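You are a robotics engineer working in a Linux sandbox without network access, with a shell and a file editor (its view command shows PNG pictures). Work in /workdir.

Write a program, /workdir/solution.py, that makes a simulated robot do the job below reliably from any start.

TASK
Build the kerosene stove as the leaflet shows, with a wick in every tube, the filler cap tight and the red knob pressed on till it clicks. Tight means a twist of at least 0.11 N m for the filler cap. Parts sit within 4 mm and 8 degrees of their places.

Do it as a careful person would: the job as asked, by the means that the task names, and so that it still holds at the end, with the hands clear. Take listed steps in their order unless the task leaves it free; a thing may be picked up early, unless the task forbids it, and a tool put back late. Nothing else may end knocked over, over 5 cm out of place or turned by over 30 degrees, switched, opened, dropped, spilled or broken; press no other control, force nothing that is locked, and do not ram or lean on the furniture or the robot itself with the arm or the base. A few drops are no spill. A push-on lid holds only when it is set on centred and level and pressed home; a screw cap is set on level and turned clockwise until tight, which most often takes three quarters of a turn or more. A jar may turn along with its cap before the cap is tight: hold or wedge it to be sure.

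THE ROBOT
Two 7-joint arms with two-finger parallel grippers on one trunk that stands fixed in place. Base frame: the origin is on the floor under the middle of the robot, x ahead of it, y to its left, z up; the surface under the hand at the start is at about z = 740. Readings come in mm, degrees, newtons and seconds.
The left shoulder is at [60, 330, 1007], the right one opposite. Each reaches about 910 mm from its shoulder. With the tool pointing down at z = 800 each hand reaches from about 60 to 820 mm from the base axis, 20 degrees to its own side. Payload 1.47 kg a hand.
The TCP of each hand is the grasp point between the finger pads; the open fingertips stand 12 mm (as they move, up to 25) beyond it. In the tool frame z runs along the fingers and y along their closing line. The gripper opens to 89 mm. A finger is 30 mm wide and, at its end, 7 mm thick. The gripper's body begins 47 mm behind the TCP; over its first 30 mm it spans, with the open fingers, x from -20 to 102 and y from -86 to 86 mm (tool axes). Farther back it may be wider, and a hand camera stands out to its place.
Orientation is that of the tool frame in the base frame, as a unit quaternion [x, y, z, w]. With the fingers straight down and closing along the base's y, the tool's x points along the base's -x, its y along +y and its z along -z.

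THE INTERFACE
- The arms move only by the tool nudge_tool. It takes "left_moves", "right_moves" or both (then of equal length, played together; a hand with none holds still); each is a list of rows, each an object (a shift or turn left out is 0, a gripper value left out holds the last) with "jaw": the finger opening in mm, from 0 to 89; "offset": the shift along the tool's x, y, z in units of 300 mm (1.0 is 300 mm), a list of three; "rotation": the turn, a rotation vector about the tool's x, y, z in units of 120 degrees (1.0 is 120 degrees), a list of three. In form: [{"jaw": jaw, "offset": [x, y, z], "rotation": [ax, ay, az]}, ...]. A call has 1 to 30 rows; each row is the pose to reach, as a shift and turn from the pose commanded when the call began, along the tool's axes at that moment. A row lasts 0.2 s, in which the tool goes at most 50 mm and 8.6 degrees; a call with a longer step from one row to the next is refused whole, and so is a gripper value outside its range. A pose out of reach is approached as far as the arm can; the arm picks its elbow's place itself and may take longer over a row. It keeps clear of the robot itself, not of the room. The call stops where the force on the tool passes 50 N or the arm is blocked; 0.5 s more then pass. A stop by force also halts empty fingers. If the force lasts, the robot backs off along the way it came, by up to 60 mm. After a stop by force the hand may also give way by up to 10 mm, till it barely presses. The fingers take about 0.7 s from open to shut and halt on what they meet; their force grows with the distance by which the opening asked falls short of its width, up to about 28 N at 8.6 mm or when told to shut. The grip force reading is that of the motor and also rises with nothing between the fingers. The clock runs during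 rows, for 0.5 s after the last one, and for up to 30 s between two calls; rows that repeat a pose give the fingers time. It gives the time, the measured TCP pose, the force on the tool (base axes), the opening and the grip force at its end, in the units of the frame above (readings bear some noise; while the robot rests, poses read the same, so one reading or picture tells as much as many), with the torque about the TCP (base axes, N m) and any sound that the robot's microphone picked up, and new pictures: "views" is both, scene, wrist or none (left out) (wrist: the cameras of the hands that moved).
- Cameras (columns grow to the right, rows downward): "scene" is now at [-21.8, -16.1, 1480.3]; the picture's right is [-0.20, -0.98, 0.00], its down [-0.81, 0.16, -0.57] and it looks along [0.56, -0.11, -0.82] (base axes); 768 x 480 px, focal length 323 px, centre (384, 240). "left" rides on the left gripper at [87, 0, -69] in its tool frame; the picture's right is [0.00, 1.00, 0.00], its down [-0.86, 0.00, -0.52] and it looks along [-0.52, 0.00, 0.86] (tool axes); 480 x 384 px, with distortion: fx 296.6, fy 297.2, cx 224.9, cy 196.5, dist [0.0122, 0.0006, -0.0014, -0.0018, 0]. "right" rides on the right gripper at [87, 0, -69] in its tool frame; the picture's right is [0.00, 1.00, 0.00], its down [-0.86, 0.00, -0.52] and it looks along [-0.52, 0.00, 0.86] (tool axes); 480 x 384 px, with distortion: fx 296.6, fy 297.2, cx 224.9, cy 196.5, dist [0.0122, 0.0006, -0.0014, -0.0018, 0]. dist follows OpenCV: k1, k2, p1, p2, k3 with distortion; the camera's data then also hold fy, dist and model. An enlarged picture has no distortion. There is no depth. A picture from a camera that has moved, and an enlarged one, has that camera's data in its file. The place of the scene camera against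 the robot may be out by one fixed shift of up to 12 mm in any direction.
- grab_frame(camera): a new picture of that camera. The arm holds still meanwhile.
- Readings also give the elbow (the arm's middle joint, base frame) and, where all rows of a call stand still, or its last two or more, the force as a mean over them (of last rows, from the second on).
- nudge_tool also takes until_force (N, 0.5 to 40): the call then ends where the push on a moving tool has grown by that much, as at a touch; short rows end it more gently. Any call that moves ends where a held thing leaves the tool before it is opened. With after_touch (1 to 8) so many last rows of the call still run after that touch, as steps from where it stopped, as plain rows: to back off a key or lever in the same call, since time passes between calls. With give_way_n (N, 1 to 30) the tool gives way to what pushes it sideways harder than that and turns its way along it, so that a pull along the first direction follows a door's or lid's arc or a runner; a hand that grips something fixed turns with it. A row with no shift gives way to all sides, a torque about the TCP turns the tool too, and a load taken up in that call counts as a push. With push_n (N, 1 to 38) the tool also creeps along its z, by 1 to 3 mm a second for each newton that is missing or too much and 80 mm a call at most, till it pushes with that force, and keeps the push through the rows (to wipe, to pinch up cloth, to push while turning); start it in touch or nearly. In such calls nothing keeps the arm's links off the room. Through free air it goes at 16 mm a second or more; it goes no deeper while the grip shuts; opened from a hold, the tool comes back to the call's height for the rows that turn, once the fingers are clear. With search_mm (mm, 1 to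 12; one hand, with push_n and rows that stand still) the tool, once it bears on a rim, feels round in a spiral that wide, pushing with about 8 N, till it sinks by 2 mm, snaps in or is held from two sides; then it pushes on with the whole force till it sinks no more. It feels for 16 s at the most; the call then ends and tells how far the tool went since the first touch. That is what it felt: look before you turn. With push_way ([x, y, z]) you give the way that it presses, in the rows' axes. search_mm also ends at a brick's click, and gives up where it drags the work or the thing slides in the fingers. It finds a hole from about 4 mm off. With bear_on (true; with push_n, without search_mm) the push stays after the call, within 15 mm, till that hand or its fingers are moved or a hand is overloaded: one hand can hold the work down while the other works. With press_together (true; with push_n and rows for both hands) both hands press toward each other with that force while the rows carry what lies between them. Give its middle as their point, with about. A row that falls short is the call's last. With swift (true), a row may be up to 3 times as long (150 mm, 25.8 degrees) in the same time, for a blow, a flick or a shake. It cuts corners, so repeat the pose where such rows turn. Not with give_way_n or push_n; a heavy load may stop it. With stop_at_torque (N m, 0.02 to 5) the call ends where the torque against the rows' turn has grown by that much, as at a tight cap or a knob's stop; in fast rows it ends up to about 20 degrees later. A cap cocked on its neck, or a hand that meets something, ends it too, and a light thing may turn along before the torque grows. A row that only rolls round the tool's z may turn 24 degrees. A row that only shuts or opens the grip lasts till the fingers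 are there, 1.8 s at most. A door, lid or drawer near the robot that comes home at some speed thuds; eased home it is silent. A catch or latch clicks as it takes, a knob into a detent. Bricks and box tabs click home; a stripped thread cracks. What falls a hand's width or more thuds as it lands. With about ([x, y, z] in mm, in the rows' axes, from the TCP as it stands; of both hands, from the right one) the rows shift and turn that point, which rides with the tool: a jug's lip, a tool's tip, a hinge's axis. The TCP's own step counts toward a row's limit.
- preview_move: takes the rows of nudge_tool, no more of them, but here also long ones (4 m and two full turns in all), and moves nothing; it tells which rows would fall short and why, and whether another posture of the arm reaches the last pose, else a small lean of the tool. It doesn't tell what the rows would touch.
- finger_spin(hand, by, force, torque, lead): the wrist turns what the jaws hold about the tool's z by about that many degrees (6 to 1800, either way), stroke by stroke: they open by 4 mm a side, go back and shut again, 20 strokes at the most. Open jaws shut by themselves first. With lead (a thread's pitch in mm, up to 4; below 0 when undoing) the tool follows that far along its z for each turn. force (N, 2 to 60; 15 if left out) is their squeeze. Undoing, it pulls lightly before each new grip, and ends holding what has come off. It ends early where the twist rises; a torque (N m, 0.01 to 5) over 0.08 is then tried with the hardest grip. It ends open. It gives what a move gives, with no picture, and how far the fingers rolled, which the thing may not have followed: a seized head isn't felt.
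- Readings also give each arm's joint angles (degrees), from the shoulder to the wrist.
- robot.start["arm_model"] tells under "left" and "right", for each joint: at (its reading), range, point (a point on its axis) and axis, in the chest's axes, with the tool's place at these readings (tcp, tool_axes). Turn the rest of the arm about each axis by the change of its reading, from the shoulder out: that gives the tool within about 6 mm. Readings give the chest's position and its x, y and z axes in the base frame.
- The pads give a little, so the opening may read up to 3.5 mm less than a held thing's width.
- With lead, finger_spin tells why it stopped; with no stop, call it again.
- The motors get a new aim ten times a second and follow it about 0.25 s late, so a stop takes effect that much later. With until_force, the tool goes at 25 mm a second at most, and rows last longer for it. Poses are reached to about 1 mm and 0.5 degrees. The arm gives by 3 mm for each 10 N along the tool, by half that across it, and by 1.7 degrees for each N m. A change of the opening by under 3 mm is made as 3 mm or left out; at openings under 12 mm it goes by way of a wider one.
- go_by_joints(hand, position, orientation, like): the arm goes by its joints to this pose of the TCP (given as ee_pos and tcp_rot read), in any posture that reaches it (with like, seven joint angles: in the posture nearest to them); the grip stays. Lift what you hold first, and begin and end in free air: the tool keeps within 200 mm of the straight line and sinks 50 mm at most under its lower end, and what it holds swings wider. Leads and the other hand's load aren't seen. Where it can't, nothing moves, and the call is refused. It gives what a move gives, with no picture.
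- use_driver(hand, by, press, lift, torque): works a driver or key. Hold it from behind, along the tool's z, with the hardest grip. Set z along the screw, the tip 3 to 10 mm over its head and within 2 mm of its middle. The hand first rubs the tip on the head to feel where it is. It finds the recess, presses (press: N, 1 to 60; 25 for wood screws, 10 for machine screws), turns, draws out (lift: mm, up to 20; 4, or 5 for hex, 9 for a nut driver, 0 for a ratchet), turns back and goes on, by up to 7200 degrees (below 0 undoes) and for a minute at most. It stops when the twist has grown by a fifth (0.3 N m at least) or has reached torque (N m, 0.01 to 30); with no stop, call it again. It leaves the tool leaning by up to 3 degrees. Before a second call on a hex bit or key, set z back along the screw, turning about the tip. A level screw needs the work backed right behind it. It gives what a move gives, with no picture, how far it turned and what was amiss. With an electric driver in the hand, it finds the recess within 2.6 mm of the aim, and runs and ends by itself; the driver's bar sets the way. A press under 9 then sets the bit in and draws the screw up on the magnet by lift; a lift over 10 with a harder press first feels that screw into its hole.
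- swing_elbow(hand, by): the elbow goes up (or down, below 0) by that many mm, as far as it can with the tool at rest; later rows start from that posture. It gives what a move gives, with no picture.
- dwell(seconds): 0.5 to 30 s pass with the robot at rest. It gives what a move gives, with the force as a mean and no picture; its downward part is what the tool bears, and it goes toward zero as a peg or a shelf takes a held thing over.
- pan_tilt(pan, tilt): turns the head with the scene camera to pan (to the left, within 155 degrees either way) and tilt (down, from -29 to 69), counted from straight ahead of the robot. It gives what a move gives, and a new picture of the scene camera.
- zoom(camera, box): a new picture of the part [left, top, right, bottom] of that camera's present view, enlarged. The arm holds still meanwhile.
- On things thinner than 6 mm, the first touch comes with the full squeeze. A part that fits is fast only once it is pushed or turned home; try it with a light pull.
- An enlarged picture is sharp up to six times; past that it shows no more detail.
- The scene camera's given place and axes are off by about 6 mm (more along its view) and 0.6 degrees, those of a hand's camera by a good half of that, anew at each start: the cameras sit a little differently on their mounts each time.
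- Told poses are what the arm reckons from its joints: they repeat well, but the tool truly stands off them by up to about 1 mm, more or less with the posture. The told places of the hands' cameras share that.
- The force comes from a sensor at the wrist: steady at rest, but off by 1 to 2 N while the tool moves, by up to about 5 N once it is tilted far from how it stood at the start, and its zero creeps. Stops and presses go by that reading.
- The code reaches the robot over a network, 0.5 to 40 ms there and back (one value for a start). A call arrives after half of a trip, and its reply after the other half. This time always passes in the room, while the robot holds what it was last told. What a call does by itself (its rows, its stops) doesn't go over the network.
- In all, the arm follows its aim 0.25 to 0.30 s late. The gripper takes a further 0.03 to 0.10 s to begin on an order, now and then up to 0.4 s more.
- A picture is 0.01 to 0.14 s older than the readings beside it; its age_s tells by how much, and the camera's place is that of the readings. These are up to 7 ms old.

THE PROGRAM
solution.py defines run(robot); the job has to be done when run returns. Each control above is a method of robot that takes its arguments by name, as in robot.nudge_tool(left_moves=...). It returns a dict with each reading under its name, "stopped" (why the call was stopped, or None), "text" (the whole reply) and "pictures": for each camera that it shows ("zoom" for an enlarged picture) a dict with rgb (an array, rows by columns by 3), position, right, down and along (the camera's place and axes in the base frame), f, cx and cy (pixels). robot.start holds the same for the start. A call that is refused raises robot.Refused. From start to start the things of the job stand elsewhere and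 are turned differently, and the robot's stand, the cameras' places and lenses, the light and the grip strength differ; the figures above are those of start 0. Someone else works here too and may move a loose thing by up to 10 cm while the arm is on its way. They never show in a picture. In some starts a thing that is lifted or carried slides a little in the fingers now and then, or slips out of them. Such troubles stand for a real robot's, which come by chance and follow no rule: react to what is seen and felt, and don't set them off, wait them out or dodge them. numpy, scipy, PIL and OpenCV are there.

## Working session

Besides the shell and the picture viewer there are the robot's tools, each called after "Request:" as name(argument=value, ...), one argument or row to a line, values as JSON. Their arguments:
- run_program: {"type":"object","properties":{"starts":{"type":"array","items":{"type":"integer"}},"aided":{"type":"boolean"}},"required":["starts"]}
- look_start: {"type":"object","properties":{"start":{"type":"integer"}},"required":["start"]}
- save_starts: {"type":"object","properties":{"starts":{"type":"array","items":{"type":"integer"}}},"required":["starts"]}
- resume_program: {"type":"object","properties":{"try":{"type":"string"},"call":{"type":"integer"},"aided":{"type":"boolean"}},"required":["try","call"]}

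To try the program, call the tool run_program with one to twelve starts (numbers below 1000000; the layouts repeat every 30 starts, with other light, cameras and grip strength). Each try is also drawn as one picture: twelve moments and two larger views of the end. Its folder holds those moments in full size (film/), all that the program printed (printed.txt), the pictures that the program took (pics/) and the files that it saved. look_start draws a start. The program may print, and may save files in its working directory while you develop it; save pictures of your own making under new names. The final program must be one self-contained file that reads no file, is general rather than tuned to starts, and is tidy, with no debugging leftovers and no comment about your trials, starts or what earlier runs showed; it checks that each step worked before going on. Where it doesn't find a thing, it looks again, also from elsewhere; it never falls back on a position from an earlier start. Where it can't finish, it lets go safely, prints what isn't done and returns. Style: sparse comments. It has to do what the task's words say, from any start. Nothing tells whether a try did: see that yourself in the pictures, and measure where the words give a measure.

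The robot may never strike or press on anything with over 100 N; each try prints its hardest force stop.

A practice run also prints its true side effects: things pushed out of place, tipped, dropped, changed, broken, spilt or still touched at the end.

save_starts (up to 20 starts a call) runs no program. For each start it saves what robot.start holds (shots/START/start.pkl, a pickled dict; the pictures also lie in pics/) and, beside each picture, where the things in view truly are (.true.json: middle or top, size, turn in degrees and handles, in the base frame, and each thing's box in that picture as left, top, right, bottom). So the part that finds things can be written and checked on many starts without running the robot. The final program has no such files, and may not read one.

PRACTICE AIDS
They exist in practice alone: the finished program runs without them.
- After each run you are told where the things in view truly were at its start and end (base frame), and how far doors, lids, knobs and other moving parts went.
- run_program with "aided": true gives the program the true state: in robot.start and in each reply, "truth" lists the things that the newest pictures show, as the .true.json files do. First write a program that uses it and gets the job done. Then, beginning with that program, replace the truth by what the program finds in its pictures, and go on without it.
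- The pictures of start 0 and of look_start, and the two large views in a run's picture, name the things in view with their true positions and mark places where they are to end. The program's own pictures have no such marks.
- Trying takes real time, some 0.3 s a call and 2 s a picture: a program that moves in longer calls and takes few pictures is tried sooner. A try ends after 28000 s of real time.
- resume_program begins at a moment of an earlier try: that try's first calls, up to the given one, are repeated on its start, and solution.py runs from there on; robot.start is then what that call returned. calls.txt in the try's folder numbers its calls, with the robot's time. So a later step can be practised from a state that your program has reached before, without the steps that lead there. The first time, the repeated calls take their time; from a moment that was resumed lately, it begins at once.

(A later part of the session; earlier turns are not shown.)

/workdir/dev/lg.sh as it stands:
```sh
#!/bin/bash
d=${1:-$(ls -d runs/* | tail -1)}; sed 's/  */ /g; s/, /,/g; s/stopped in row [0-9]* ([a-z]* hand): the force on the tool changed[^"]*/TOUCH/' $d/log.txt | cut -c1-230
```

Request:
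run_program(
  starts=[172,170,171,173],
)

```text
start 172: the program ran to its end; ended at 1083 s after 654 calls; force stops 0; side effects: none; picture: runs/026_start172/film.png
truly, at the start (base frame, mm): stove tank middle [526.0, 48.0, 790.0], turned -83.0 degrees; wick middle [418.0, 454.0, 776.0], turned -90.0 degrees; wick middle [418.0, 414.0, 776.0], turned -90.0 degrees; wick middle [418.0, 374.0, 776.0], turned -90.0 degrees; wick middle [418.0, 334.0, 776.0], turned -90.0 degrees; wick middle [418.0, 294.0, 776.0], turned -90.0 degrees; wick middle [460.0, 454.0, 776.0], turned -90.0 degrees; wick middle [460.0, 414.0, 776.0], turned -90.0 degrees; wick middle [460.0, 374.0, 776.0], turned -90.0 degrees; wick middle [460.0, 334.0, 776.0], turned -90.0 degrees; wick middle [460.0, 294.0, 776.0], turned -90.0 degrees; inner sleeve middle [735.0, -29.0, 782.0], turned -130.0 degrees; outer sleeve middle [433.0, -386.0, 798.0], turned -3.0 degrees; heat shield middle [654.0, -350.0, 805.0], turned -163.0 degrees; flame spreader middle [563.0, -140.0, 762.0], turned -90.0 degrees; stove leg middle [400.0, -130.0, 818.0], turned -90.0 degrees
truly, at the end (base frame, mm): stove tank middle [526.0, 48.0, 790.0], turned -83.0 degrees; wick middle [482.0, 43.0, 838.0], turned -143.0 degrees; wick middle [493.0, 18.0, 838.0], turned -143.0 degrees; wick middle [518.0, 5.0, 838.0], turned -133.0 degrees; wick middle [545.0, 8.0, 838.0], turned -123.0 degrees; wick middle [564.0, 27.0, 838.0], turned -113.0 degrees; wick middle [487.0, 69.0, 838.0], turned -133.0 degrees; wick middle [508.0, 88.0, 838.0], turned -127.0 degrees; wick middle [534.0, 91.0, 838.0], turned -123.0 degrees; wick middle [558.0, 78.0, 838.0], turned -113.0 degrees;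 wick middle [570.0, 54.0, 838.0], turned -113.0 degrees; inner sleeve middle [527.0, 48.0, 853.0], turned -113.0 degrees; outer sleeve middle [525.0, 48.0, 853.0], turned 39.0 degrees; heat shield middle [526.0, 49.0, 852.0], turned -120.0 degrees; flame spreader middle [526.0, 49.0, 901.0], turned -73.0 degrees; stove leg middle [469.0, 124.0, 864.0], turned -73.0 degrees
The stove is built.

start 170: the program ran to its end; ended at 1458 s after 919 calls; force stops 0; side effects: none; picture: runs/026_start170/film.png
truly, at the start (base frame, mm): stove tank middle [410.0, 67.0, 790.0], turned -90.0 degrees; wick middle [255.0, 468.0, 776.0], turned -97.0 degrees; wick middle [251.0, 428.0, 776.0], turned -97.0 degrees; wick middle [246.0, 388.0, 776.0], turned -97.0 degrees; wick middle [242.0, 348.0, 776.0], turned -97.0 degrees; wick middle [237.0, 309.0, 776.0], turned -97.0 degrees; wick middle [297.0, 463.0, 776.0], turned -97.0 degrees; wick middle [293.0, 423.0, 776.0], turned -97.0 degrees; wick middle [288.0, 383.0, 776.0], turned -97.0 degrees; wick middle [283.0, 344.0, 776.0], turned -97.0 degrees; wick middle [279.0, 304.0, 776.0], turned -97.0 degrees; inner sleeve middle [577.0, 1.0, 782.0], turned 166.0 degrees; outer sleeve middle [256.0, -289.0, 799.0], turned -177.0 degrees; heat shield middle [499.0, -357.0, 805.0], turned -128.0 degrees; flame spreader middle [413.0, -140.0, 762.0], turned -90.0 degrees; stove leg middle [250.0, -130.0, 818.0], turned -90.0 degrees
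truly, at the end (base frame, mm): stove tank middle [419.0, 57.0, 790.0], turned -96.0 degrees; wick middle [411.0, 100.0, 838.0], turned -157.0 degrees; wick middle [437.0, 97.0, 838.0], turned -127.0 degrees; wick middle [452.0, 28.0, 838.0], turned -62.0 degrees; wick middle [429.0, 14.0, 838.0], turned -133.0 degrees; inner sleeve middle [420.0, 57.0, 853.0], turned 174.0 degrees; outer sleeve middle [420.0, 57.0, 853.0], turned -32.0 degrees; heat shield middle [418.0, 57.0, 852.0], turned -81.0 degrees; flame spreader middle [420.0, 57.0, 901.0], turned -76.0 degrees; stove leg middle [363.0, -20.0, 864.0], turned -100.0 degrees; stove leg middle [381.0, 144.0, 864.0], turned -72.0 degrees; stove leg middle [514.0, 47.0, 864.0], turned -81.0 degrees; pot ring middle [419.0, 58.0, 933.0], turned 144.0 degrees; wick knob middle [326.0, 67.0, 817.0], turned -29.0 degrees; wick board middle [383.0, 352.0, 753.0], turned -97.0 degrees; burner board middle [385.0, -235.0, 759.0], turned -90.0 degrees
Trying again: the wick slipped out of the fingers.
Trying again: the pot ring slipped out of the fingers.
Trying again: the tank is not where it was.
Trying again: the pot ring slipped out of the fingers.
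Trying again: the pot ring slipped out of the fingers.
Trying again: the pot ring slipped out of the fingers.
The stove is built.

start 171: the program ran to its end; ended at 1053 s after 655 calls; force stops 0; side effects: none; picture: runs/026_start171/film.png
truly, at the start (base frame, mm): stove tank middle [468.0, -29.0, 790.0], turned -90.0 degrees; wick middle [308.0, 362.0, 776.0], turned -91.0 degrees; wick middle [307.0, 322.0, 776.0], turned -91.0 degrees; wick middle [306.0, 282.0, 776.0], turned -91.0 degrees; wick middle [305.0, 242.0, 776.0], turned -91.0 degrees; wick middle [304.0, 202.0, 776.0], turned -91.0 degrees; wick middle [350.0, 361.0, 776.0], turned -91.0 degrees; wick middle [349.0, 321.0, 776.0], turned -91.0 degrees; wick middle [348.0, 281.0, 776.0], turned -91.0 degrees; wick middle [347.0, 241.0, 776.0], turned -91.0 degrees; wick middle [346.0, 201.0, 776.0], turned -91.0 degrees; inner sleeve middle [559.0, -262.0, 791.0], turned -90.0 degrees; outer sleeve middle [294.0, -386.0, 799.0], turned 27.0 degrees; heat shield middle [531.0, -423.0, 806.0], turned 75.0 degrees; flame spreader middle [466.0, -253.0, 762.0], turned 32.0 degrees; stove leg middle [295.0, -225.0, 818.0], turned -89.0 degrees
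truly, at the end (base frame, mm): stove tank middle [468.0, -30.0, 790.0], turned -91.0 degrees; wick middle [482.0, 12.0, 838.0], turned -107.0 degrees; wick middle [432.0, -56.0, 838.0], turned -142.0 degrees; wick middle [455.0, -72.0, 838.0], turned -136.0 degrees; wick middle [482.0, -72.0, 838.0], turned -127.0 degrees; wick middle [504.0, -56.0, 838.0], turned -116.0 degrees; wick middle [513.0, -30.0, 838.0], turned -107.0 degrees; inner sleeve middle [468.0, -29.0, 853.0], turned -59.0 degrees; outer sleeve middle [468.0, -31.0, 853.0], turned 21.0 degrees; heat shield middle [468.0, -29.0, 852.0], turned 126.0 degrees; flame spreader middle [469.0, -29.0, 901.0], turned 56.0 degrees; stove leg middle [420.0, -112.0, 864.0], turned -85.0 degrees; stove leg middle [421.0, 53.0, 864.0], turned -60.0 degrees; stove leg middle [563.0, -31.0, 864.0], turned -70.0 degrees; pot ring middle [469.0, -29.0, 933.0], turned -90.0 degrees; filler cap middle [515.0, -112.0, 810.0], turned 109.0 degrees
Trying again: the pot ring is not where it was.
The stove is built.

start 173: the program ran to its end; ended at 1029 s after 630 calls; force stops 0; side effects: none; picture: runs/026_start173/film.png
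truly, at the start (base frame, mm): stove tank middle [505.0, 125.0, 790.0], turned -90.0 degrees; wick middle [295.0, 385.0, 776.0], turned -90.0 degrees; wick middle [295.0, 345.0, 776.0], turned -90.0 degrees; wick middle [337.0, 505.0, 776.0], turned -90.0 degrees; wick middle [337.0, 465.0, 776.0], turned -90.0 degrees; wick middle [337.0, 425.0, 776.0], turned -90.0 degrees; wick middle [337.0, 385.0, 776.0], turned -90.0 degrees; wick middle [337.0, 345.0, 776.0], turned -90.0 degrees; inner sleeve middle [692.0, -36.0, 782.0], turned -11.0 degrees; outer sleeve middle [286.0, -266.0, 799.0], turned -27.0 degrees; heat shield middle [554.0, -312.0, 804.0], turned -150.0 degrees; flame spreader middle [456.0, -94.0, 762.0], turned -90.0 degrees; stove leg middle [293.0, -84.0, 818.0], turned -90.0 degrees; stove leg middle [338.0, -84.0, 818.0], turned -90.0 degrees; stove leg middle [383.0, -84.0, 818.0], turned -90.0 degrees; pot ring middle [507.0, 380.0, 762.0], turned 171.0 degrees
truly, at the end (base frame, mm): stove tank middle [505.0, 125.0, 790.0], turned -90.0 degrees; wick middle [542.0, 100.0, 838.0], turned -75.0 degrees; wick middle [470.0, 151.0, 838.0], turned -140.0 degrees; wick middle [492.0, 168.0, 838.0], turned -140.0 degrees; wick middle [519.0, 167.0, 838.0], turned -130.0 degrees; wick middle [541.0, 151.0, 838.0], turned -120.0 degrees; wick middle [550.0, 126.0, 838.0], turned -114.0 degrees; inner sleeve middle [505.0, 126.0, 853.0], turned 5.0 degrees; outer sleeve middle [505.0, 126.0, 853.0], turned 65.0 degrees; heat shield middle [505.0, 125.0, 852.0], turned -105.0 degrees; flame spreader middle [506.0, 126.0, 901.0], turned -75.0 degrees; stove leg middle [458.0, 207.0, 864.0], turned -39.0 degrees; stove leg middle [458.0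, 43.0, 864.0], turned -71.0 degrees; stove leg middle [600.0, 125.0, 864.0], turned -60.0 degrees; pot ring middle [505.0, 125.0, 933.0], turned 150.0 degrees; filler cap middle [553.0, 44.0, 810.0], turned -145.0 degrees
The stove is built.
```

```bash
cd /workdir && cat dev/tr.sh && dev/tr.sh 026_start170 14 220 | cut -c1-220
```

```text
#!/bin/bash
# show the lines before each trouble: tr.sh run nlines
bash dev/lg.sh runs/$1 | grep -v 'elbow\|untwist\|near\|settle\|tank q' | grep -B${2:-6} TROUBLE | cut -c1-${3:-170}
 preview every row is in reach
 preview every row is in reach
 way left at 912 2 2 to [252.32 428.83 850.96]
 preview every row is in reach
 play19 t 556.4 l [252.0,428.8,850.9] y60 l12 F [-0.4,0.5,-0.5] Tz 0.03 w 25.6 q [-6,-37,-28,166,-12,59,-141] b58 e [-0.3 -0. -0.1] 
 fit69 refit q 0.75 [('l',204,0.77),('s',170,0.73)] at [250.6 426.56 748.96] d [-0.58 0.9 -0.84] rot [0.2 0.2 0. ] lean 0.1 sd [0.38 0.44 0.19 0.09 0.08]
 play3 t 558.0 l [251.8,428.7,850.0] y60 l12 F [-0.4,0.4,-0.6] Tz 0.03 w 25.6 q [-6,-37,-28,166,-12,59,-141] b58 e [-0.3 -0.7 -0.1] 
 play10 t 560.6 l [252.1,429.1,811.6] y60 l12 F [-0.5,0.3,-0.4] Tz 0.03 w 25.6 q [-5,-30,-31,168,-12,48,-142] b48 e [-0. -0.3 -0.1] 
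 play3 t 562.1 l [252.1,429.1,811.7] y60 l12 F [-0.5,0.4,-0.1] Tz 0.03 w 10.0 q [-5,-30,-31,168,-12,48,-142] b48 e [-0. -0.3 -0. ] 
 play5 t 563.6 l [251.8,428.8,852.2] y60 l12 F [-0.6,0.4,-0.2] Tz 0.03 w 10.0 q [-6,-38,-28,165,-12,59,-140] b59 e [-0.3 -0.6 0.1] 
spin cost 3.2 rise 0.0 spin 150
 way left at 919 2 2 to [378.5 92.28 918.77]
 preview every row is in reach
 play24 t 567.6 l [319.7,247.7,918.4] y33 l12 F [-0.2,0.8,-0.4] Tz 0.02 w 0.0 q [19,-29,-7,151,5,66,-136] b66 e [-58.8 155.4 -0.4] ['heard: thud','stopped in row 15 (left hand): the held thing left the tool; the commande
TROUBLE the wick slipped out of the fingers
--
 preview every row is in reach
 preview every row is in reach
 way left at 1150 2 2 to [509.54 408.17 820.45]
 preview every row is in reach
 play19 t 1041.1 l [508.9,408.5,820.3] y-92 l0 F [-0.2,-0.1,0.4] Tz 0.01 w 20.8 q [-14,10,4,131,-1,38,79] b39 e [-0.6 0.3 -0.2] 
 fit164 refit q 0.78 [('l',235,0.74),('s',428,0.8)] at [442.97 412.31 748.96] d [0.51 1.09 0.6 ] rot [-0.2 0.1 0. ] lean 0.2 sd [0.33 0.2 0.18 0.07 0.07]
 play3 t 1042.8 l [509.9,409.6,820.4] y-92 l0 F [-0.2,-0.2,0.4] Tz 0.01 w 20.8 q [-14,10,4,130,-1,38,79] b39 e [-0.3 0. -0.5] 
 play11 t 1045.5 l [510.1,409.4,777.8] y-92 l0 F [-0.4,-0.1,0.2] Tz 0.01 w 20.8 q [-14,16,4,131,-2,31,79] b32 e [-0.2 -0.2 0.4] 
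 play3 t 1047.0 l [510.0,409.5,777.8] y-92 l0 F [-0.6,0.4,0.2] Tz -0.06 w 5.2 q [-14,16,4,131,-2,32,79] b32 e [-0.3 -0.1 0.4] 
 play5 t 1048.5 l [509.9,409.2,822.8] y-92 l0 F [-0.4,-0.2,-2.1] Tz -0.02 w 5.2 q [-14,10,4,130,-1,38,78] b39 e [-0.4 -0.4 0.4] 
spin cost 1.3 rise 0.0 spin 0
 way left at 996 2 2 to [480.53 63.95 976.26]
 preview every row is in reach
 play30 t 1050.3 l [509.4,409.3,928.5] y-92 l0 F [-0.5,-0.1,0.2] Tz 0.0 w 0.0 q [-13,0,3,123,0,56,78] b56 e [ 28.9 345.4 -47.8] ['stopped in row 6 (left hand): the held thing left the tool; the commanded pose is now the 
TROUBLE the pot ring slipped out of the fingers
--
 play3 t 1112.5 l [543.9,408.8,821.8] y-91 l0 F [-0.4,-0.1,0.1] Tz 0.0 w 20.8 q [-9,15,0,123,0,40,79] b41 e [-0.7 -0.2 0.7] 
 fit165 refit q 0.77 [('l',239,0.72),('s',429,0.8)] at [478.09 411.08 748.96] d [ 0.77 0.68 -0.22] rot [ 0. -0. -0.] lean 0.2 sd [0.33 0.21 0.18 0.06 0.07]
 play3 t 1114.3 l [544.8,409.7,821.5] y-91 l0 F [-0.4,-0.3,0.4] Tz -0.01 w 20.8 q [-9,15,0,123,0,40,79] b41 e [-0.6 0.1 0.6] 
 play11 t 1117.0 l [545.5,409.6,777.7] y-91 l0 F [-0.3,-0.4,0.5] Tz 0.01 w 20.8 q [-9,21,0,123,0,34,79] b35 e [ 0. -0.1 0.3] 
 play3 t 1118.5 l [545.4,409.7,777.6] y-91 l0 F [-0.3,-0.1,0.7] Tz -0.03 w 5.2 q [-9,21,0,123,0,34,79] b35 e [-0.1 -0. 0.2] 
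 play5 t 1120.0 l [545.7,409.5,822.7] y-91 l0 F [-0.2,-0.5,-2.2] Tz 0.0 w 5.2 q [-9,15,0,123,0,40,79] b41 e [ 0.2 -0.2 0.3] 
spin cost 1.3 rise 0.0 spin 240
 way left at 996 2 2 to [480.43 64.32 976.26]
 preview every row is in reach
 play30 t 1126.7 l [483.3,67.4,977.8] y-90 l0 F [4.7,5.3,-0.3] Tz -0.23 w 5.2 q [12,5,19,109,-2,65,123] b66 e [2.9 3.1 1.5] 
 play1 t 1127.5 l [483.2,67.4,977.7] y-90 l0 F [4.4,5.3,-0.3] Tz -0.25 w 5.2 q [12,5,19,109,-2,65,123] b66 e [2.8 3.1 1.4] 
 play4 t 1128.8 l [480.8,65.5,977.3] y-90 l0 F [5.3,6.1,-0.2] Tz -0.25 w 5.2 q [12,4,20,110,-2,65,123] b65 e [0.4 1.2 1. ] 
 play3 t 1129.9 l [477.0,60.1,974.3] y-90 l1 F [-0.2,-0.6,-1.7] Tz 0.02 w 5.2 q [13,5,20,109,-1,65,123] b66 e [-3.4 -4.2 -2. ] 
 play4 t 1131.2 l [479.6,64.5,976.4] y-90 l0 F [-0.4,-0.5,-2.0] Tz 0.01 w 5.2 q [13,5,20,109,-2,66,123] b66 e [-0.8 0.2 0.1] 
TROUBLE the tank is not where it was
==== pot ring go 2 t 1131 cpu 195
 play9 t 1134.8 l [479.9,64.8,1031.0] y-90 l0 F [-0.2,1.8,-1.9] Tz -0.34 w 5.6 q [13,3,20,102,-1,74,123] b75 e [-0.5 0.5 -0.3] 
 way left at 1031 2 2 to [ 481.88 -157.84 822.26]
 preview every row is in reach
 way left at 1031 2 2 to [ 481.88 -157.84 822.26]
 preview every row is in reach
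 play22 t 1140.3 l [481.4,-64.6,1031.4] y107 l0 F [-0.4,-0.1,0.1] Tz -0.01 w 0.0 q [13,24,40,79,-15,81,-20] b79 e [ 0.1 -0.2 0.1] ['stopped in row 22 (left hand): the held thing left the tool; the commanded pose is now t
TROUBLE the pot ring slipped out of the fingers
--
 preview every row is in reach
 way right at 1150 2 2 to [623.39 -1.58 815.32]
 preview every row is in reach
 play25 t 1187.6 r [623.0,-0.6,816.7] y169 l3 F [-0.4,0.8,-0.4] Tz 0.03 w 20.8 q [20,48,15,71,-11,64,47] b63 e [-0.4 1. 1.4] 
 play3 t 1188.7 r [623.6,-1.7,815.5] y170 l3 F [-0.7,0.9,-0.4] Tz 0.04 w 20.8 q [20,48,14,71,-12,63,46] b63 e [ 0.2 -0.1 0.2] 
 fit168 refit q 0.72 [('r',294,0.75),('s',343,0.7)] at [608.01 -68.58 745.09] d [ 0.11 0.83 -0.48] rot [-0. -0.1 0.1] lean 2.6 sd [0.36 0.29 0.31 0.09 0.08]
 play3 t 1190.5 r [623.6,-0.7,814.4] y170 l3 F [-0.4,0.6,-0.7] Tz 0.03 w 20.8 q [20,48,14,71,-12,63,47] b63 e [ 0.4 -0. -0.4] 
 play11 t 1193.2 r [621.8,-1.6,771.4] y170 l3 F [-0.6,0.7,-0.4] Tz 0.03 w 20.8 q [21,51,13,73,-12,58,47] b58 e [0.3 0. 0. ] 
 play3 t 1194.5 r [621.8,-1.5,771.4] y170 l3 F [-0.5,1.1,-0.6] Tz 0.05 w 4.8 q [21,51,13,73,-12,58,47] b58 e [0.3 0.1 0. ] 
 play5 t 1196.0 r [622.1,-1.5,816.5] y170 l2 F [-0.6,0.8,-3.0] Tz 0.03 w 5.2 q [19,48,16,72,-13,63,47] b63 e [0.6 0.1 0.1] 
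spin cost 0.6 rise 0.0 spin 0
 way right at 996 2 2 to [380.64 112.3 976.26]
 preview every row is in reach
 play28 t 1199.0 r [620.3,-0.4,996.0] y170 l3 F [-0.2,0.3,-0.3] Tz 0.03 w 0.0 q [23,44,16,48,-11,90,45] b90 e [ 239.7 -112.7 19.7] ['stopped in row 11 (right hand): the held thing left the tool; the commanded pose is now
TROUBLE the pot ring slipped out of the fingers
--
plan pot ring cost 7.2 right slant 15 0 wind 229 244 open 21 level 4.5 stopover False cpu 231
 way right at 1150 2 2 to [568.61 -7.8 854.92]
 preview every row is in reach
 preview every row is in reach
 way right at 1150 2 2 to [568.61 -7.8 854.92]
 preview every row is in reach
 play24 t 1316.8 r [508.0,-49.5,1150.3] y-100 l15 F [-0.5,0.8,-0.2] Tz 0.05 w 20.8 q [24,26,3,50,10,112,-49] b64 e [ 0.3 -0.5 0.3] 
 play12 t 1319.8 r [569.6,-8.2,856.0] y-98 l15 F [-0.3,0.6,-0.2] Tz 0.05 w 20.8 q [26,40,2,77,10,73,-57] b70 e [ 1. -0.4 1.1] 
 play3 t 1320.9 r [568.0,-6.9,854.9] y-98 l15 F [-0.1,0.9,-0.5] Tz 0.06 w 20.8 q [26,39,2,77,10,72,-57] b69 e [-0.6 0.9 -0. ] 
 fit169 refit q 0.69 [('r',276,0.7),('s',255,0.69)] at [615.04 -9.32 768.36] d [-0.73 1.06 -0.11] rot [ 0.1 -0. -0.3] lean 15.0 sd [0.29 0.41 0.35 0.09 0.09]
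 play3 t 1322.6 r [568.4,-5.8,854.8] y-98 l15 F [-0.1,0.9,-0.3] Tz 0.06 w 20.8 q [27,39,2,77,10,72,-56] b69 e [0.6 0.9 0. ] 
 play11 t 1325.3 r [557.6,-2.6,813.7] y-98 l15 F [0.2,0.2,1.9] Tz 0.06 w 20.8 q [27,41,2,82,10,65,-57] b63 e [0.4 0.2 0.9] 
 play3 t 1326.6 r [557.3,-2.4,813.5] y-98 l15 F [-0.7,-0.1,2.1] Tz 0.01 w 4.8 q [27,41,2,82,10,66,-57] b63 e [0.1 0.4 0.7] 
 play5 t 1328.2 r [557.0,-2.3,857.6] y-98 l15 F [-0.2,0.4,-0.4] Tz 0.04 w 0.0 q [27,37,2,80,10,71,-56] b68 e [-0.2 0.5 -0.2] ['stopped in row 5 (right hand): the held thing left the tool; the commanded pose is now the me
TROUBLE the pot ring slipped out of the fingers
```

```bash
cd /workdir && cat src/60_build.py | sed -n 1,330p
```

```text
# ---------------------------------------------------------------- planning

ANGLES = np.arange(0, 360, 10)
STEEPEST = 62


def tight_cost(gap, slack, tool):
    """How much a tool pose suffers from little room, little reach and its slant."""
    if gap < 1 or slack < 3:
        return np.inf
    return 0.6 * max(0, 7 - gap) ** 2 + 0.25 * max(0, 45 - slack) + 0.175 * slant(tool)


def parting(grip):
    """The opening that lets go."""
    return max(12.0, grip.width + 7)


def withdrawn(kind, pose, grip, tool):
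    """The tool drawn back from a grasp until the fingers are well clear of the part."""
    axis = pose[:3, 2] * np.sign(-pose[:3, 2] @ tool[:3, 2])
    way = axis if grip.offset or axis[2] > 0.9 else UP
    corners = carry(tool, [[x, 0, fingertip(grip.width)] for x in (-15.5, 15.5)])
    return shift(*way * ((carry(pose, kind.shape.cloud) @ way).max() - (corners @ way).min() + 22)) @ tool


@dataclass
class Plan:
    """Take is the tool in the frame of the part at pose. A stopover is a goal on the table instead of the seat."""
    cost: float
    arm: Arm
    pose: np.ndarray
    grip: Grip
    take: np.ndarray
    opening: float
    put: np.ndarray
    stopover: bool


class Planner:
    """Chooses hands and grasps for one part among the things on the bench."""

    def __init__(self, bench, part):
        self.bench, self.part, self.kind = bench, part, part.kind
        self.obstacles = bench.obstacles(part)
        self.takings, self.puttings = {}, {}

    def taking(self, arm, pose, grip, take):
        """Cost and opening of a grasp."""
        tool, options = pose @ take, [(np.inf, 0)]
        if slant(tool) > STEEPEST or arm.slack(tool) < 3:
            return options[0]
        above = withdrawn(self.kind, pose, grip, tool)
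        slack, floor = min(arm.slack(tool), arm.slack(above)), max(TABLE, self.kind.shape.lowest(pose))
        for spare, cost in (16, 0), (9, 5):
            opening = max(grip.width + spare, 12)
            cost += tight_cost(self.obstacles.gap(arm, tool, opening, floor), slack, tool)
            if (cost < min(options)[0] and hand_distance(take, opening, self.kind.shape.cloud) > 1
                    and self.obstacles.gap(arm, above, opening) > 3):
                options.append((cost, opening))
        return min(options)

    def putting(self, arm, grip, seat, tool, stopover=False):
        """Cost of a tool pose at the seat, and how far above it the part has to be let go."""
        kind, options = self.kind, [(np.inf, 0)]
        hover = shift(z=45 if stopover else kind.hovers[0]) @ tool
        slack = min(arm.slack(tool), arm.slack(hover) + 10) if slant(tool) < STEEPEST else 0
        if slack < 13:
            return options[0]
        for rise in [0] if stopover else np.linspace(0, kind.guided - 2, 1 + int(kind.guided / 5)):
            gap = self.obstacles.gap(arm, shift(z=rise) @ tool, parting(grip))
            options.append((0.3 * rise + tight_cost(gap, slack, tool), rise))
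            if gap > 7:
                break
        cost, rise = min(options)
        if cost < np.inf and kind.radius < 20 and not stopover:
            eye = (hover @ self.bench.cameras[arm.name].mount)[:3, 3]
            foot = carry(seat, [kind.hovers[0] * UP])
            cost += 12 * any(part.hides(foot, eye)[0] for part in self.bench.fitted)
        return cost, rise

    def grasps(self, pose, goal):
        """Grasps, each at all angles about the axis, that are not too steep at either end; the least steep first."""
        kind, grasps = self.kind, []
        either_end = [np.eye(4), kind.flip] if lean(pose) > 45 else [np.eye(4)]
        poses = [pose @ end for end in either_end[:1 + kind.reversible]]
        for pose, end, grip in itertools.product(poses, either_end[:1 + (kind.telltale is not None)], kind.grips):
            if 45 < lean(pose) < 135:
                end = end @ turn(z=np.angle((pose @ end)[2, :2] @ [1, 1j], deg=True))
            for tilt, side in itertools.product(grip.tilts, (1, -1) if grip.offset else (1,)):
                takes = [end @ turn(z=angle) @ grip.pose(tilt, side) for angle in ANGLES]
                slants = [min(slant(place @ take) for take in takes) for place in (pose, goal)]
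                if max(slants) < STEEPEST:
                    grasps.append((grip.cost + 3 * (tilt < 0), 0.175 * sum(slants), pose, grip, takes))
        return sorted(grasps, key=lambda grasp: grasp[0] + grasp[1])

    def plans(self, start, goal, stopover=False, wanted=2):
        """Ways to take the part from one pose to another, the best first."""
        plans = []
        for (base, least, pose, grip, takes), arm in itertools.product(self.grasps(start, goal), self.bench.arms):
            base += 0.02 * max(0, 150 - arm.side * pose[1, 3])
            if sum(plan.cost < base + least for plan in plans) >= wanted:
                continue
            key = arm, grip, (pose @ takes[0]).tobytes()
            if key not in self.takings:
                self.takings[key] = np.transpose([self.taking(arm, pose, grip, take) for take in takes])
            starts, openings = self.takings[key]
            if starts.min() == np.inf:
                continue
            key = arm, grip, (goal @ takes[0]).round(3).tobytes()
            if key not in self.puttings:
                self.puttings[key] = np.array([self.putting(arm, grip, goal, goal @ take, stopover)[0] for take in takes])
            ends = self.puttings[key]
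            here, there = (np.array([arm.winding(place @ take) for take in takes]) for place in (pose, goal))
            costs = (base + (starts + 0.01 * np.abs(here - arm.winding(arm.aim)))[:, None] + ends
                     + 0.03 * np.abs(here[:, None] - there))
            if self.kind.period:
                costs[(ANGLES[:, None] - ANGLES) % self.kind.period > 0] = np.inf
            i, j = np.unravel_index(costs.argmin(), costs.shape)
            if costs[i, j] < np.inf:
                plans.append(Plan(costs[i, j], arm, pose, grip, takes[i], openings[i], goal @ takes[j], stopover))
        return sorted(plans, key=lambda plan: plan.cost)

    def stopovers(self, seat):
        """Ways to set the part down so that it can go on to the seat, or at least on a freer spot."""
        kind, pose, moves = self.kind, self.part.pose, []
        rests = [kind.rest()] + [kind.rest(90, angle) for angle in range(0, 360, 45) if kind.may_lie and lean(pose) > 45]
        for spot in self.bench.clearings(self.part):
            plans = []
            for rest in rests + [kind.rest(180)] * (kind.tumbles and lean(pose) > 130):
                there = shift(*spot) @ rest
                for plan in self.plans(pose, there, True, 1)[:1]:
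                    onward = self.plans(there, seat, False, 1)
                    if onward:
                        plans.append(replace(plan, cost=plan.cost + onward[0].cost))
                    elif norm(spot[:2] - pose[:2, 3]) > 60:
                        moves.append(plan)
            yield from sorted(plans, key=lambda plan: plan.cost)
        yield from moves

    def choose(self, seat, shun):
        """The best plan that the arm can follow; after failures the first few come last."""
        plans = self.plans(self.part.pose, seat, False, 2 + shun)[:8]
        for plan in itertools.chain(plans[shun:], plans[:shun], self.stopovers(seat)):
            log(f'plan {self.kind.name} cost {plan.cost:.1f} {plan.arm.name} slant {slant(plan.pose @ plan.take):.0f} {slant(plan.put):.0f} wind {plan.arm.winding(plan.pose @ plan.take):.0f} {plan.arm.winding(plan.put):.0f} open {plan.opening:.0f} level {plan.grip.level} stopover {plan.stopover} cpu {time.process_time():.0f}')  #DEV
            self.bench.ready(plan.arm)
            tool = plan.pose @ plan.take
            hover = shift(z=45 if plan.stopover else self.kind.hovers[0]) @ plan.put
            way = self.bench.way(plan.arm, withdrawn(self.kind, plan.pose, plan.grip, tool), plan.opening)
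            if way and plan.arm.can_follow(*way, tool, hover, plan.put):
                return plan
        return None

    def pushers(self, angle):
        """Poses of the shut fingers behind the part, to push it toward that angle; the best first."""
        part, cloud, way, tools = self.part, self.part.cloud, np.r_[polar(1, angle), 0], []
        rear = shift(*(part.middle - way * ((part.middle - cloud) @ way).max())[:2], part.shape.lowest(part.pose))
        leans = [(0, 0)] + [polar(amount, toward) for amount in (15, 30) for toward in range(0, 360, 90)]
        for (x, y), side, edge, behind, height in itertools.product(leans, (90, -90), (0, 13, -13), (20, 10), (4, 7, 11)):
            tool = (rear @ shift(*height * UP - behind * way) @ turn(z=angle + side) @ turn(x=x) @ tool_down(0, y)
                    @ shift(edge, 0, -fingertip(0)))
            if hand_distance(tool, 0, cloud) > 2:
                tools += [(0.4 * abs(edge) + height + 0.2 * slant(tool), arm, tool) for arm in self.bench.arms]
        return sorted(tools, key=lambda row: row[0])

    def room(self, pose):
        """How free the part would lie, and how deep it would reach into something."""
        things, boards = self.obstacles.rooms(self.kind, pose)
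        room = min(things[3], max(things[0] - 15, things[-1]), 75) + 1.5 * min(boards[3:].min(), 18)
        return room, max(0, -things.min(), -boards.min() - 5.5)

    def shoves(self):
        """For each direction the push that frees the part most: cost, arm, first pose and shift; the best first."""
        part, shoves = self.part, []
        floor, farthest = part.shape.lowest(part.pose), max(20, self.bench.outside(part.middle) + 5)
        now, overlap = self.room(part.pose)
        for angle in np.angle(part.pose[:2, 2] @ [1, 1j], deg=True) + np.arange(0, 360, 90 if lean(part.pose) > 45 else 45):
            pushers, options = self.pushers(angle), []
            for length in range(0, 190, 20):
                step, pushed = shift(*polar(length, angle)), shift(*polar(max(length - 10, 0), angle))
                room, clash = self.room(pushed @ part.pose)
                if clash > overlap + 2 or self.bench.outside(carry(pushed, part.middle)) > farthest:
                    break
                pushers = [(cost, arm, tool) for cost, arm, tool in pushers
                           if min(arm.slack(step @ tool), arm.slack(shift(z=70) @ step @ tool)) > 10
                           and self.obstacles.gap(arm, step @ tool, 0, floor) > 2.5]
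                if room > now + 8:
                    options += [(cost + 0.1 * length - room, arm, tool, step) for cost, arm, tool in pushers]
            shoves += sorted(options, key=lambda option: option[0])[:1]
        return sorted(shoves, key=lambda shove: shove[0])


# ---------------------------------------------------------------- assembling

STEPS = ('red knob', 'filler cap', 'wick', 'inner sleeve', 'flame spreader', 'outer sleeve', 'heat shield', 'leg',
         'pot ring')
CAP_GRIP = Grip(30, 0, 11)
CAP_ON, CAP_TIGHT = 67, 61.5
PECKS = ([(0, 0)] + [polar(1.3, angle) for angle in (0, 180, 60, 240, 120, 300)]
         + [polar(2.4, angle + half) for angle in (0, 30, 150, 60, 120, 90) for half in (0, 180)])
LEAD = 4.0
TWIST = 0.18


def held_fit(kind, arm, views, others):
    """A held part may have slid down in the fingers. It turns in them if it hangs by a wall or has met something."""
    axes, spin = shift(*carry(arm.pose, 17 * UP)) @ turn(z=heading(arm.pose)), 2 * bool(kind.period)
    taken, last = arm.pose @ arm.taken, arm.pose @ arm.hold
    close, wide = (([3, 2, 2.5, 2.5, 2, spin], [5, 3, 5, 5, 6, 2 * spin]) if arm.grip.offset
                   else ([2.2, 1.5, 1.0, 0.5, 0.8, 0], [3, 1.5, 4, 1, 6, 0]))
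    loose = bool(arm.grip.offset or arm.felt or isinstance(arm.grip, FlankGrip))
    starts = [(shift(z=-slid) @ taken, close) for slid in range(0, 21, 5)] + [(last, close), (last, wide)] * loose
    fits = [Fit(kind.shape, start, axes, doubt, views, others).search().refine() for start, doubt in starts]

    def worth(fit):
        change = inverse(axes) @ fit.pose @ inverse(taken) @ axes
        odd = 0.007 * (np.r_[change[:3, 3], turn_of(change)] / np.maximum(wide if loose else close, 0.5)) ** 2
        if change[2, 3] < 0:
            odd[2] = min(odd[2], 0.06)
        unfelt = min(0.02 * abs(arm.pose[2, 3] - fit.pose[2, 3] - arm.felt), 0.2) if arm.felt else 0
        return fit.quality() - odd.sum() - unfelt

    log('  slides', [(round(f.quality(), 2), round(float(worth(f)), 2)) for f in fits])  #DEV
    return max(fits, key=worth)


class Builder:
    def __init__(self, robot):
        self.robot = robot
        self.bench = Bench(robot)
        self.part = None
        self.failures = self.searches = self.shoved = self.stuck = 0
        self.clicked = False

    # -- the order of things

    def build(self):
        for arm in self.bench.arms:
            arm.move(arm.within_reach(shift(z=max(0, 1130 - arm.aim[2, 3])) @ arm.aim))
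            arm.untwist()
        self.persist(self.bench.get_bearings)
        for kind in (KINDS[name] for name in STEPS):
            while self.free_seats(kind):
                self.persist(functools.partial(self.mount, kind), kind)

    def persist(self, step, kind=None):
        """Does a step; after a mishap it gets clear, looks again and has another go."""
        self.part, self.searches, self.shoved, self.stuck = None, 0, 0, 0
        for self.failures in range(7):
            log(f'==== {kind and kind.name} go {self.failures} t {self.robot_time():.0f} cpu {time.process_time():.0f}')  #DEV
            try:
                if self.failures:
                    self.recover(kind)
                return step()
            except (Trouble, self.robot.Refused) as trouble:
                log('TROUBLE', trouble)  #DEV
                print(f'Trying again: {trouble}.')
        raise Hopeless('it failed again and again')

    def get_clear(self, keep_load):
        for arm in self.bench.arms:
            if arm.aim[2, 3] < 1040:
                arm.feel(arm.within_reach(shift(z=55) @ arm.aim), 8, 12)
            if arm.load and not keep_load:
                self.put_aside(arm)
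            if not arm.load and arm.width < 20:
                arm.jaws(30)

    def recover(self, kind):
        """Gets the hands clear and finds out where the part in work has got to."""
        bench, part = self.bench, self.part
        self.get_clear(keep_load=self.failures % 2)
        if kind is None:
            return
        bench.find_tank(bench.look_over_table())
        if any(arm.load for arm in bench.arms):
            return
        seat, spot = self.free_seats(kind)[0], part and part.middle
        point = carry(bench.tank.pose @ seat, kind.height / 2 * UP)
        at_seat = part is not None and norm(spot[:2] - point[:2]) < 40
        if part in bench.loose and (at_seat or self.failures > 1):
            bench.loose.remove(part)
        if at_seat and self.seen_seated(part, seat, bench.look_round(point, 65 + 0.7 * kind.radius)):
            bench.loose.append(part)
        else:
            bench.survey([kind], spot)
            self.searches += bench.missing(kind) == len(self.free_seats(kind))
            if self.searches > 1:
                raise Hopeless(f'the {kind.name} is nowhere to be seen')

    def finish(self):
        """Lets go, clears the hands away and says what is left to do."""
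        for step in (lambda: self.get_clear(False), *(functools.partial(self.bench.park, arm) for arm in self.bench.arms)):
            with contextlib.suppress(Trouble, self.robot.Refused):
                step()
        fitted = [part.kind.name for part in self.bench.fitted]
        left = [f'{KINDS[name].count - fitted.count(name)} x {name}' for name in STEPS if fitted.count(name) < KINDS[name].count]
        print('Not done: ' + ', '.join(left) + '.' if left else 'The stove is built.')

    def seats(self, kind):
        """Where the parts of a kind belong, in the tank's frame."""
        def fitted(name):
            return [part.seat for part in self.bench.fitted if part.kind.name == name]

        if kind.name == 'flame spreader':
            return [shift(*carry(fitted('inner sleeve')[0], 85 * UP)[:2], 148)]
        if kind.name == 'pot ring':
            tips = np.array([carry(seat, 130 * UP)[:2] for seat in fitted('leg')])
            middle = tips.mean(0)
            return [shift(*middle, 180) @ turn(z=np.angle((((tips - middle) @ [1, 1j]) ** 3).sum(), deg=True) / 3)]
        radius, angles, z = {
            'red knob': (RIM_CIRCLE, [0], 65), 'filler cap': (RIM_CIRCLE, [NECK_ANGLE], CAP_ON),
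            'wick': (WICK_CIRCLE, TUBE_ANGLES, 71), 'inner sleeve': (0, [0], 71), 'outer sleeve': (0, [0], 63),
            'heat shield': (0, [0], 55), 'leg': (RIM_CIRCLE, SOCKET_ANGLES, 55)}[kind.name]
        return [shift(*polar(radius, angle), z) for angle in angles]

    def free_seats(self, kind):
        """The farthest first."""
        taken = [part.seat for part in self.bench.fitted if part.kind is kind]
        free = [seat for seat in self.seats(kind) if all(norm(seat[:2, 3] - other[:2, 3]) > 10 for other in taken)]
        return sorted(free, key=lambda seat: -(self.bench.tank.pose @ seat)[0, 3])

    def mount(self, kind):
        """Fits one more part of a kind."""
        bench = self.bench
        placed = [part for part, seat in itertools.product(bench.loose, self.free_seats(kind))
                  if part.kind is kind and self.sits(part.pose, seat) and (self.clicked or kind.name != 'red knob')]
        self.part = part = placed[0] if placed else self.place(kind, self.free_seats(kind)[0])
```

```bash
cd /workdir && cat src/60_build.py | sed -n 331,650p
```

```text
        if kind.name == 'filler cap':
            self.tighten(part)
        part.seat = inverse(bench.tank.pose) @ part.pose
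        bench.loose.remove(part)
        bench.fitted.append(part)

    def place(self, kind, seat):
        held = [arm for arm in self.bench.arms if arm.load]
        arm = held[0] if held else self.fetch(kind, self.bench.tank.pose @ seat)
        seat = self.deliver(arm, seat)
        if kind.name == 'red knob':
            self.press_home(arm)
        part = self.let_go(arm)
        self.check_seated(arm, part, seat)
        return part

    # -- picking up and setting aside

    def fetch(self, kind, seat):
        """Picks a part up so that it can go on its seat; gives the arm that holds it."""
        for _ in range(7):
            parts = [part for part in self.bench.loose if part.kind is kind]
            if not parts:
                raise Trouble(f'no {kind.name} is to be seen')
            for self.part in sorted(parts, key=lambda part: (part.in_holder, norm(part.pose[:2, 3] - seat[:2, 3]))):
                planner = Planner(self.bench, self.part)
                plan = planner.choose(seat, self.failures // 2)
                if plan:
                    break
            if self.part.stray and (not plan or self.failures > 2 + self.shoved) and self.shove(planner):
                continue
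            if not plan:
                raise Trouble(f'no hand can bring the {kind.name} to its place')
            arm, part = plan.arm, self.part
            part.pose = plan.pose
            self.bench.travel(arm, withdrawn(kind, part.pose, plan.grip, part.pose @ plan.take), plan.opening)
            self.bench.refit(part, arm)
            if planner.taking(arm, part.pose, plan.grip, plan.take)[0] < np.inf:
                self.pick_up(part, plan)
                if not plan.stopover:
                    return arm
                self.set_down(arm, plan.put)
        raise Trouble(f'there is no room to take the {kind.name}')

    def shove(self, planner):
        """Pushes a part out of a tight place and looks where it has got to; tells whether there was a way."""
        bench, part, shoves = self.bench, planner.part, planner.shoves()
        if not shoves:
            return False
        _, arm, tool, step = shoves[self.stuck % len(shoves)]
        log('shove', part.kind.name, part.middle, arm.name, 'slant %.0f' % slant(tool), 'way', step[:2, 3], len(shoves))  #DEV
        bench.ready(arm)
        bench.travel(arm, shift(z=70) @ tool, 0)
        any(arm.feel(shift(z=height) @ tool, speed) for height, speed in ((5, 5), (-2.5, 1.5)))
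        start = arm.pose
        if start[2, 3] < tool[2, 3] + 4:
            arm.feel(shift(z=0.3) @ step @ arm.aim, 4)
        moved = (arm.pose - start)[:3, 3]
        arm.move(shift(*70 * UP - 0.1 * moved) @ arm.aim, speed=10)
        self.shoved, self.stuck = self.shoved + 1, self.stuck + 1 if norm(moved) < 20 else 0
        bench.loose.remove(part)
        bench.survey([part.kind], part.middle + moved)
        return True

    def pick_up(self, part, plan):
        arm, grip, kind, tool = plan.arm, plan.grip, part.kind, part.pose @ plan.take
        above = withdrawn(kind, part.pose, grip, tool)
        thin = isinstance(grip, FlankGrip) and kind.radius < 10
        arm.move(above, rest=0)
        if arm.feel(shift(z=-3 * thin) @ tool, 5):
            if norm(arm.pose[:3, 3] - tool[:3, 3]) > 3.5:
                arm.move(above, speed=15)
                raise Trouble(f'the fingers met something on the way to the {kind.name}')
            arm.play([shift(z=0.5) @ arm.aim] * 2)
        if abs(arm.jaws(0) - grip.width) > 2.7:
            arm.jaws(plan.opening)
            arm.move(above, speed=15)
            raise Trouble(f'the fingers missed the {kind.name}')
        self.bench.loose.remove(part)
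        arm.load, arm.grip, arm.felt = part, grip, None
        arm.hold = arm.taken = inverse(arm.aim) @ part.pose
        lift = part.pose[:3, 2] * (kind.holder.cloud[:, 2].max() + 22) if part.in_holder else 45 * UP
        part.in_holder = False
        arm.move(shift(*lift) @ arm.aim, speed=15, rest=0)

    def set_down(self, arm, tool):
        """Sets the held part on the table, with the tool about at that pose."""
        self.bench.travel(arm, shift(z=45) @ tool)
        if not arm.feel(shift(z=5) @ tool, 5) and not arm.feel(shift(z=-25) @ tool, 2):
            raise Trouble(f'the {arm.load.kind.name} finds no ground')
        part = self.let_go(arm)
        part.pose, part.stray, part.examined = part.flat(), True, False

    def put_aside(self, arm):
        part = arm.load
        part.pose = arm.aim @ arm.hold
        planner, rest = Planner(self.bench, part), shift(*-part.middle[:2]) @ part.flat()
        for spot in self.bench.clearings(part):
            poses = [shift(*spot - part.shape.lowest(rest) * UP) @ turn(z=angle) @ rest for angle in ANGLES]
            costs = [planner.putting(arm, arm.grip, pose, pose @ inverse(arm.hold), True)[0] for pose in poses]
            tool = poses[np.argmin(costs)] @ inverse(arm.hold)
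            if min(costs) < np.inf and (arm.twisted or self.bench.way(arm, shift(z=45) @ tool)):
                return self.set_down(arm, tool)
        raise Trouble(f'there is no place to put the {part.kind.name} aside')

    def let_go(self, arm):
        part, grip = arm.load, arm.grip
        part.pose = arm.pose @ arm.hold
        arm.load = None
        self.bench.loose.append(part)
        arm.jaws(parting(grip))
        arm.move(withdrawn(part.kind, part.pose, grip, arm.aim), speed=15)
        return part

    # -- fitting

    def measure_load(self, arm, seat):
        """Finds how the part lies in the fingers, in the same pictures as the tank."""
        part, pose = arm.load, arm.pose @ arm.hold
        point = (carry(pose, part.kind.height * UP) + seat[:3, 3]) / 2
        views = self.bench.sight(arm, point, max(65 + 0.7 * part.kind.radius, 15 + point[2] - seat[2, 3]))
        fit = held_fit(part.kind, arm, views, self.bench.around(point, part))
        note_fit('held', fit, pose)  #DEV
        if fit.quality() < 0.3:
            raise Trouble(f'the {part.kind.name} is not as it was taken')
        arm.hold = inverse(arm.pose) @ fit.pose

    def line_up(self, arm, seat, hover):
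        """Brings the held part over its seat, which is given in the tank's frame."""
        for _ in range(4):
            self.measure_load(arm, self.bench.tank.pose @ seat)
            goal = shift(z=hover) @ self.bench.tank.pose @ seat @ inverse(arm.hold)
            miss = inverse(arm.pose @ arm.hold) @ goal @ arm.hold
            arm.move(goal, speed=10)
            if norm(miss[:3, 3]) < 3 and norm(turn_of(miss)) < 4:
                return
        raise Trouble(f'the {arm.load.kind.name} does not line up')

    def best_spin(self, arm, seat):
        """The seat turned so that the hand has most room, and how far above it the part has to be let go."""
        planner, options = Planner(self.bench, arm.load), []
        for spin in range(0, 360, planner.kind.period or 5):
            pose = self.bench.tank.pose @ seat @ turn(z=spin)
            tool = pose @ inverse(arm.hold)
            cost, rise = planner.putting(arm, arm.grip, pose, tool)
            options.append((cost + 0.03 * abs(arm.winding(tool) - arm.winding(arm.aim)), rise, spin))
        cost, rise, spin = min(options)
        log(f'spin cost {cost:.1f} rise {rise} spin {spin}')  #DEV
        if cost == np.inf:
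            raise Trouble(f'the {planner.kind.name} cannot be set down as it is held')
        return seat @ turn(z=spin), rise

    def deliver(self, arm, seat):
        """Sets the held part on its seat; gives that seat as the part is turned."""
        bench, kind = self.bench, arm.load.kind

        def tool(height):
            return shift(z=height) @ bench.tank.pose @ seat @ inverse(arm.hold)

        for _ in range(3):
            hold = arm.hold
            seat, rise = self.best_spin(arm, seat)
            bench.travel(arm, tool(kind.hovers[0]))
            self.line_up(arm, seat, kind.hovers[0])
            slid = inverse(hold) @ arm.hold
            if norm(slid[:3, 3]) < 5 and norm(turn_of(slid)) < 5:
                break
        for attempt in range(3):
            for hover in kind.hovers[1:]:
                if arm.feel(tool(hover), 5):
                    break
                self.line_up(arm, seat, hover)
            else:
                if self.lower(arm, tool(0), rise, PECKS[:(1, 7, 19, 19)[attempt + (kind.radius < 30)]]):
                    return seat
            arm.move(shift(z=tool(kind.hovers[0])[2, 3] - arm.aim[2, 3]) @ arm.aim, speed=10)
            self.line_up(arm, seat, kind.hovers[0])
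        raise Trouble(f'the {kind.name} does not go onto its seat')

    def lower(self, arm, tool, rise, pecks):
        """Lowers the held part into its guide, a little aside each time that it meets the rim; tells whether it is in."""
        kind = arm.load.kind
        stages = (kind.entry + 4, 5), (max(kind.entry - 4, rise), 1.2), (rise - 1.0 * (not rise), 3)
        for i, peck in enumerate(pecks):
            aside = shift(*carry(turn(z=heading(tool)), [*peck, 0])) @ tool
            if i:
                arm.move(shift(z=tool[2, 3] + stages[0][0] - arm.aim[2, 3]) @ arm.aim, speed=5, rest=0)
            any(arm.feel(shift(z=height) @ aside, speed) for height, speed in stages)
            height = arm.pose[2, 3] - tool[2, 3]
            log(f'lowered to {height:.1f} peck {i} off', (arm.pose - aside)[:2, 3])  #DEV
            slid = (arm.pose @ (arm.taken - arm.hold))[2, 3]
            if height <= min(kind.guided, max(rise + 3, kind.guided - slid)):
                return True
            arm.felt = tool[2, 3] - (tool @ arm.hold)[2, 3] + height - kind.entry
            if abs(height - kind.entry) > 4:
                break
        return False

    def sits(self, pose, seat):
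        miss = inverse(self.bench.tank.pose @ seat) @ pose
        return norm(miss[:2, 3]) < 4 and -9 < miss[2, 3] < 4 and lean(miss) < 6

    def seen_seated(self, part, seat, views):
        """Tells whether the views show a part on a seat, and notes how it sits."""
        pose, spin = self.bench.tank.pose @ seat, 1.5 * bool(part.kind.period)
        near, far = (Fit(part.shape, pose, pose, doubt, views, self.bench.around(pose[:3, 3], part)).search().refine()
                     for doubt in ([1.2, 1.2, 1, 0.7, 0.7, spin], [1.5, 1.5, 6, 2, 2, spin]))
        fit, least = (far, 0.45) if far.quality() > near.quality() + 0.05 else (near, 0.3)
        log(f'  near {near.quality():.2f} far {far.quality():.2f}')  #DEV
        note_fit('seated', fit, pose)  #DEV
        part.pose = fit.pose
        return fit.quality() > least and self.sits(fit.pose, seat)

    def check_seated(self, arm, part, seat):
        """Looks whether a part sits as it should, in doubt from all sides."""
        bench, radius = self.bench, 65 + 0.7 * part.kind.radius
        part.pose = bench.tank.pose @ seat
        if not self.seen_seated(part, seat, bench.sight(arm, part.middle, radius)):
            if not self.seen_seated(part, seat, bench.look_round(part.middle, radius)):
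                raise Trouble(f'the {part.kind.name} does not sit in its place')

    def press_home(self, arm):
        start, zero = arm.aim, min(arm.read('ft_force')[2], 4)
        for depth in np.arange(2, 15, 2.0):
            arm.play([shift(z=-depth) @ start] * 2)
            self.clicked = any(sound in arm.reply['text'] for sound in ('snap', 'click'))
            if self.clicked or arm.read('ft_force')[2] - zero > 32:
                break
        arm.play([shift(z=0.5) @ arm.pose] * 2)
        if not self.clicked:
            raise Trouble('the red knob does not click')

    # -- the filler cap

    def screw_stroke(self, neck):
        """The arm, the first tool pose and the length of the best stroke at the cap."""
        obstacles, best = self.bench.obstacles(self.part), (0, None, None, 0)
        for tilt, arm in itertools.product(CAP_GRIP.tilts, self.bench.arms):
            tools = [neck @ turn(z=-angle) @ CAP_GRIP.pose(tilt) for angle in ANGLES]
            free = [min(arm.slack(tool), arm.slack(shift(z=45) @ tool)) > 8
                    and obstacles.gap(arm, shift(z=-3) @ tool, CAP_GRIP.width + 10) > 2.5 for tool in tools] * 2
            for i, tool in enumerate(tools):
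                steps = min((free[i:] + [False]).index(False) - 1, 15)
                worth = (10 * steps * (1 - abs(tilt) / 120) - 0.05 * norm(arm.aim[:3, 3] - neck[:3, 3])
                         - 0.02 * abs(arm.winding(tool) - 180 - 5 * steps) + 100)
                if steps > 1 and worth > best[0]:
                    best = worth, arm, tool, 10 * steps
        if not best[1]:
            raise Trouble('no hand can turn the filler cap')
        return best[1:]

    def stroke(self, arm, start, length, axis):
        """Turns the cap clockwise by that much at most; tells whether it bears the twist."""
        def at(angle, sink):
            return shift(*axis[:2], -sink) @ turn(z=-angle) @ shift(*-axis[:2]) @ start

        def twist():
            return (arm.read('ft_torque') + np.cross((arm.pose[:3, 3] - axis) / 1000, arm.read('ft_force')))[2]

        zero, angle = twist(), 0
        if abs(arm.jaws(0) - CAP_GRIP.width) > 2.7:
            raise Trouble('the fingers missed the filler cap')
        while angle < length - 2:
            angles = np.linspace(angle, length, int((length - angle) / 7.5) + 2)[1:]
            stop = arm.play([at(a, 1.2 + LEAD * a / 360) for a in angles], stop_at_torque=0.09)
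            if not stop:
                break
            angle = max(angle, (heading(start) - heading(arm.pose) + 20) % 360 - 20)
            sink = start[2, 3] - arm.pose[2, 3]
            for _ in range(8):
                angle += 1.5
                arm.play([at(angle, sink)] * 3)
                log(f'   twist {twist() - zero:.3f}')  #DEV
                if twist() - zero > TWIST:
                    return True
        return False

    def tighten(self, cap):
        bench, seat = self.bench, self.seats(cap.kind)[0]
        arm, start, length = self.screw_stroke(bench.tank.pose @ seat)
        log('stroke', arm.name, slant(start), arm.winding(start), length)  #DEV
        bench.ready(arm)
        bench.travel(arm, shift(z=45) @ start, 40)
        start = inverse(bench.tank.pose) @ start
        bench.sight(arm, cap.middle, 80)
        start, axis = bench.tank.pose @ start, (bench.tank.pose @ seat)[:3, 3]
        arm.move(shift(z=45) @ start)
        if arm.feel(start, 5):
            raise Trouble('the fingers met something on the way to the filler cap')
        for _ in range(int(1500 / length) + 1):
            try:
                if self.stroke(arm, start, length, axis):
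                    break
            finally:
                arm.jaws(40)
            arm.move(start)
        else:
            raise Trouble('the filler cap does not get tight')
        arm.move(shift(z=45) @ arm.aim, speed=15)
        self.check_seated(arm, cap, shift(z=CAP_TIGHT - CAP_ON) @ seat)

    def robot_time(self):  #DEV
        return max(a.reply['time'] for a in self.bench.arms)  #DEV


def run(robot):
    builder = Builder(robot)
    try:
        builder.build()
    except (Hopeless, Trouble, robot.Refused) as trouble:
        print(f'Stopping: {trouble}.')
    builder.finish()
```

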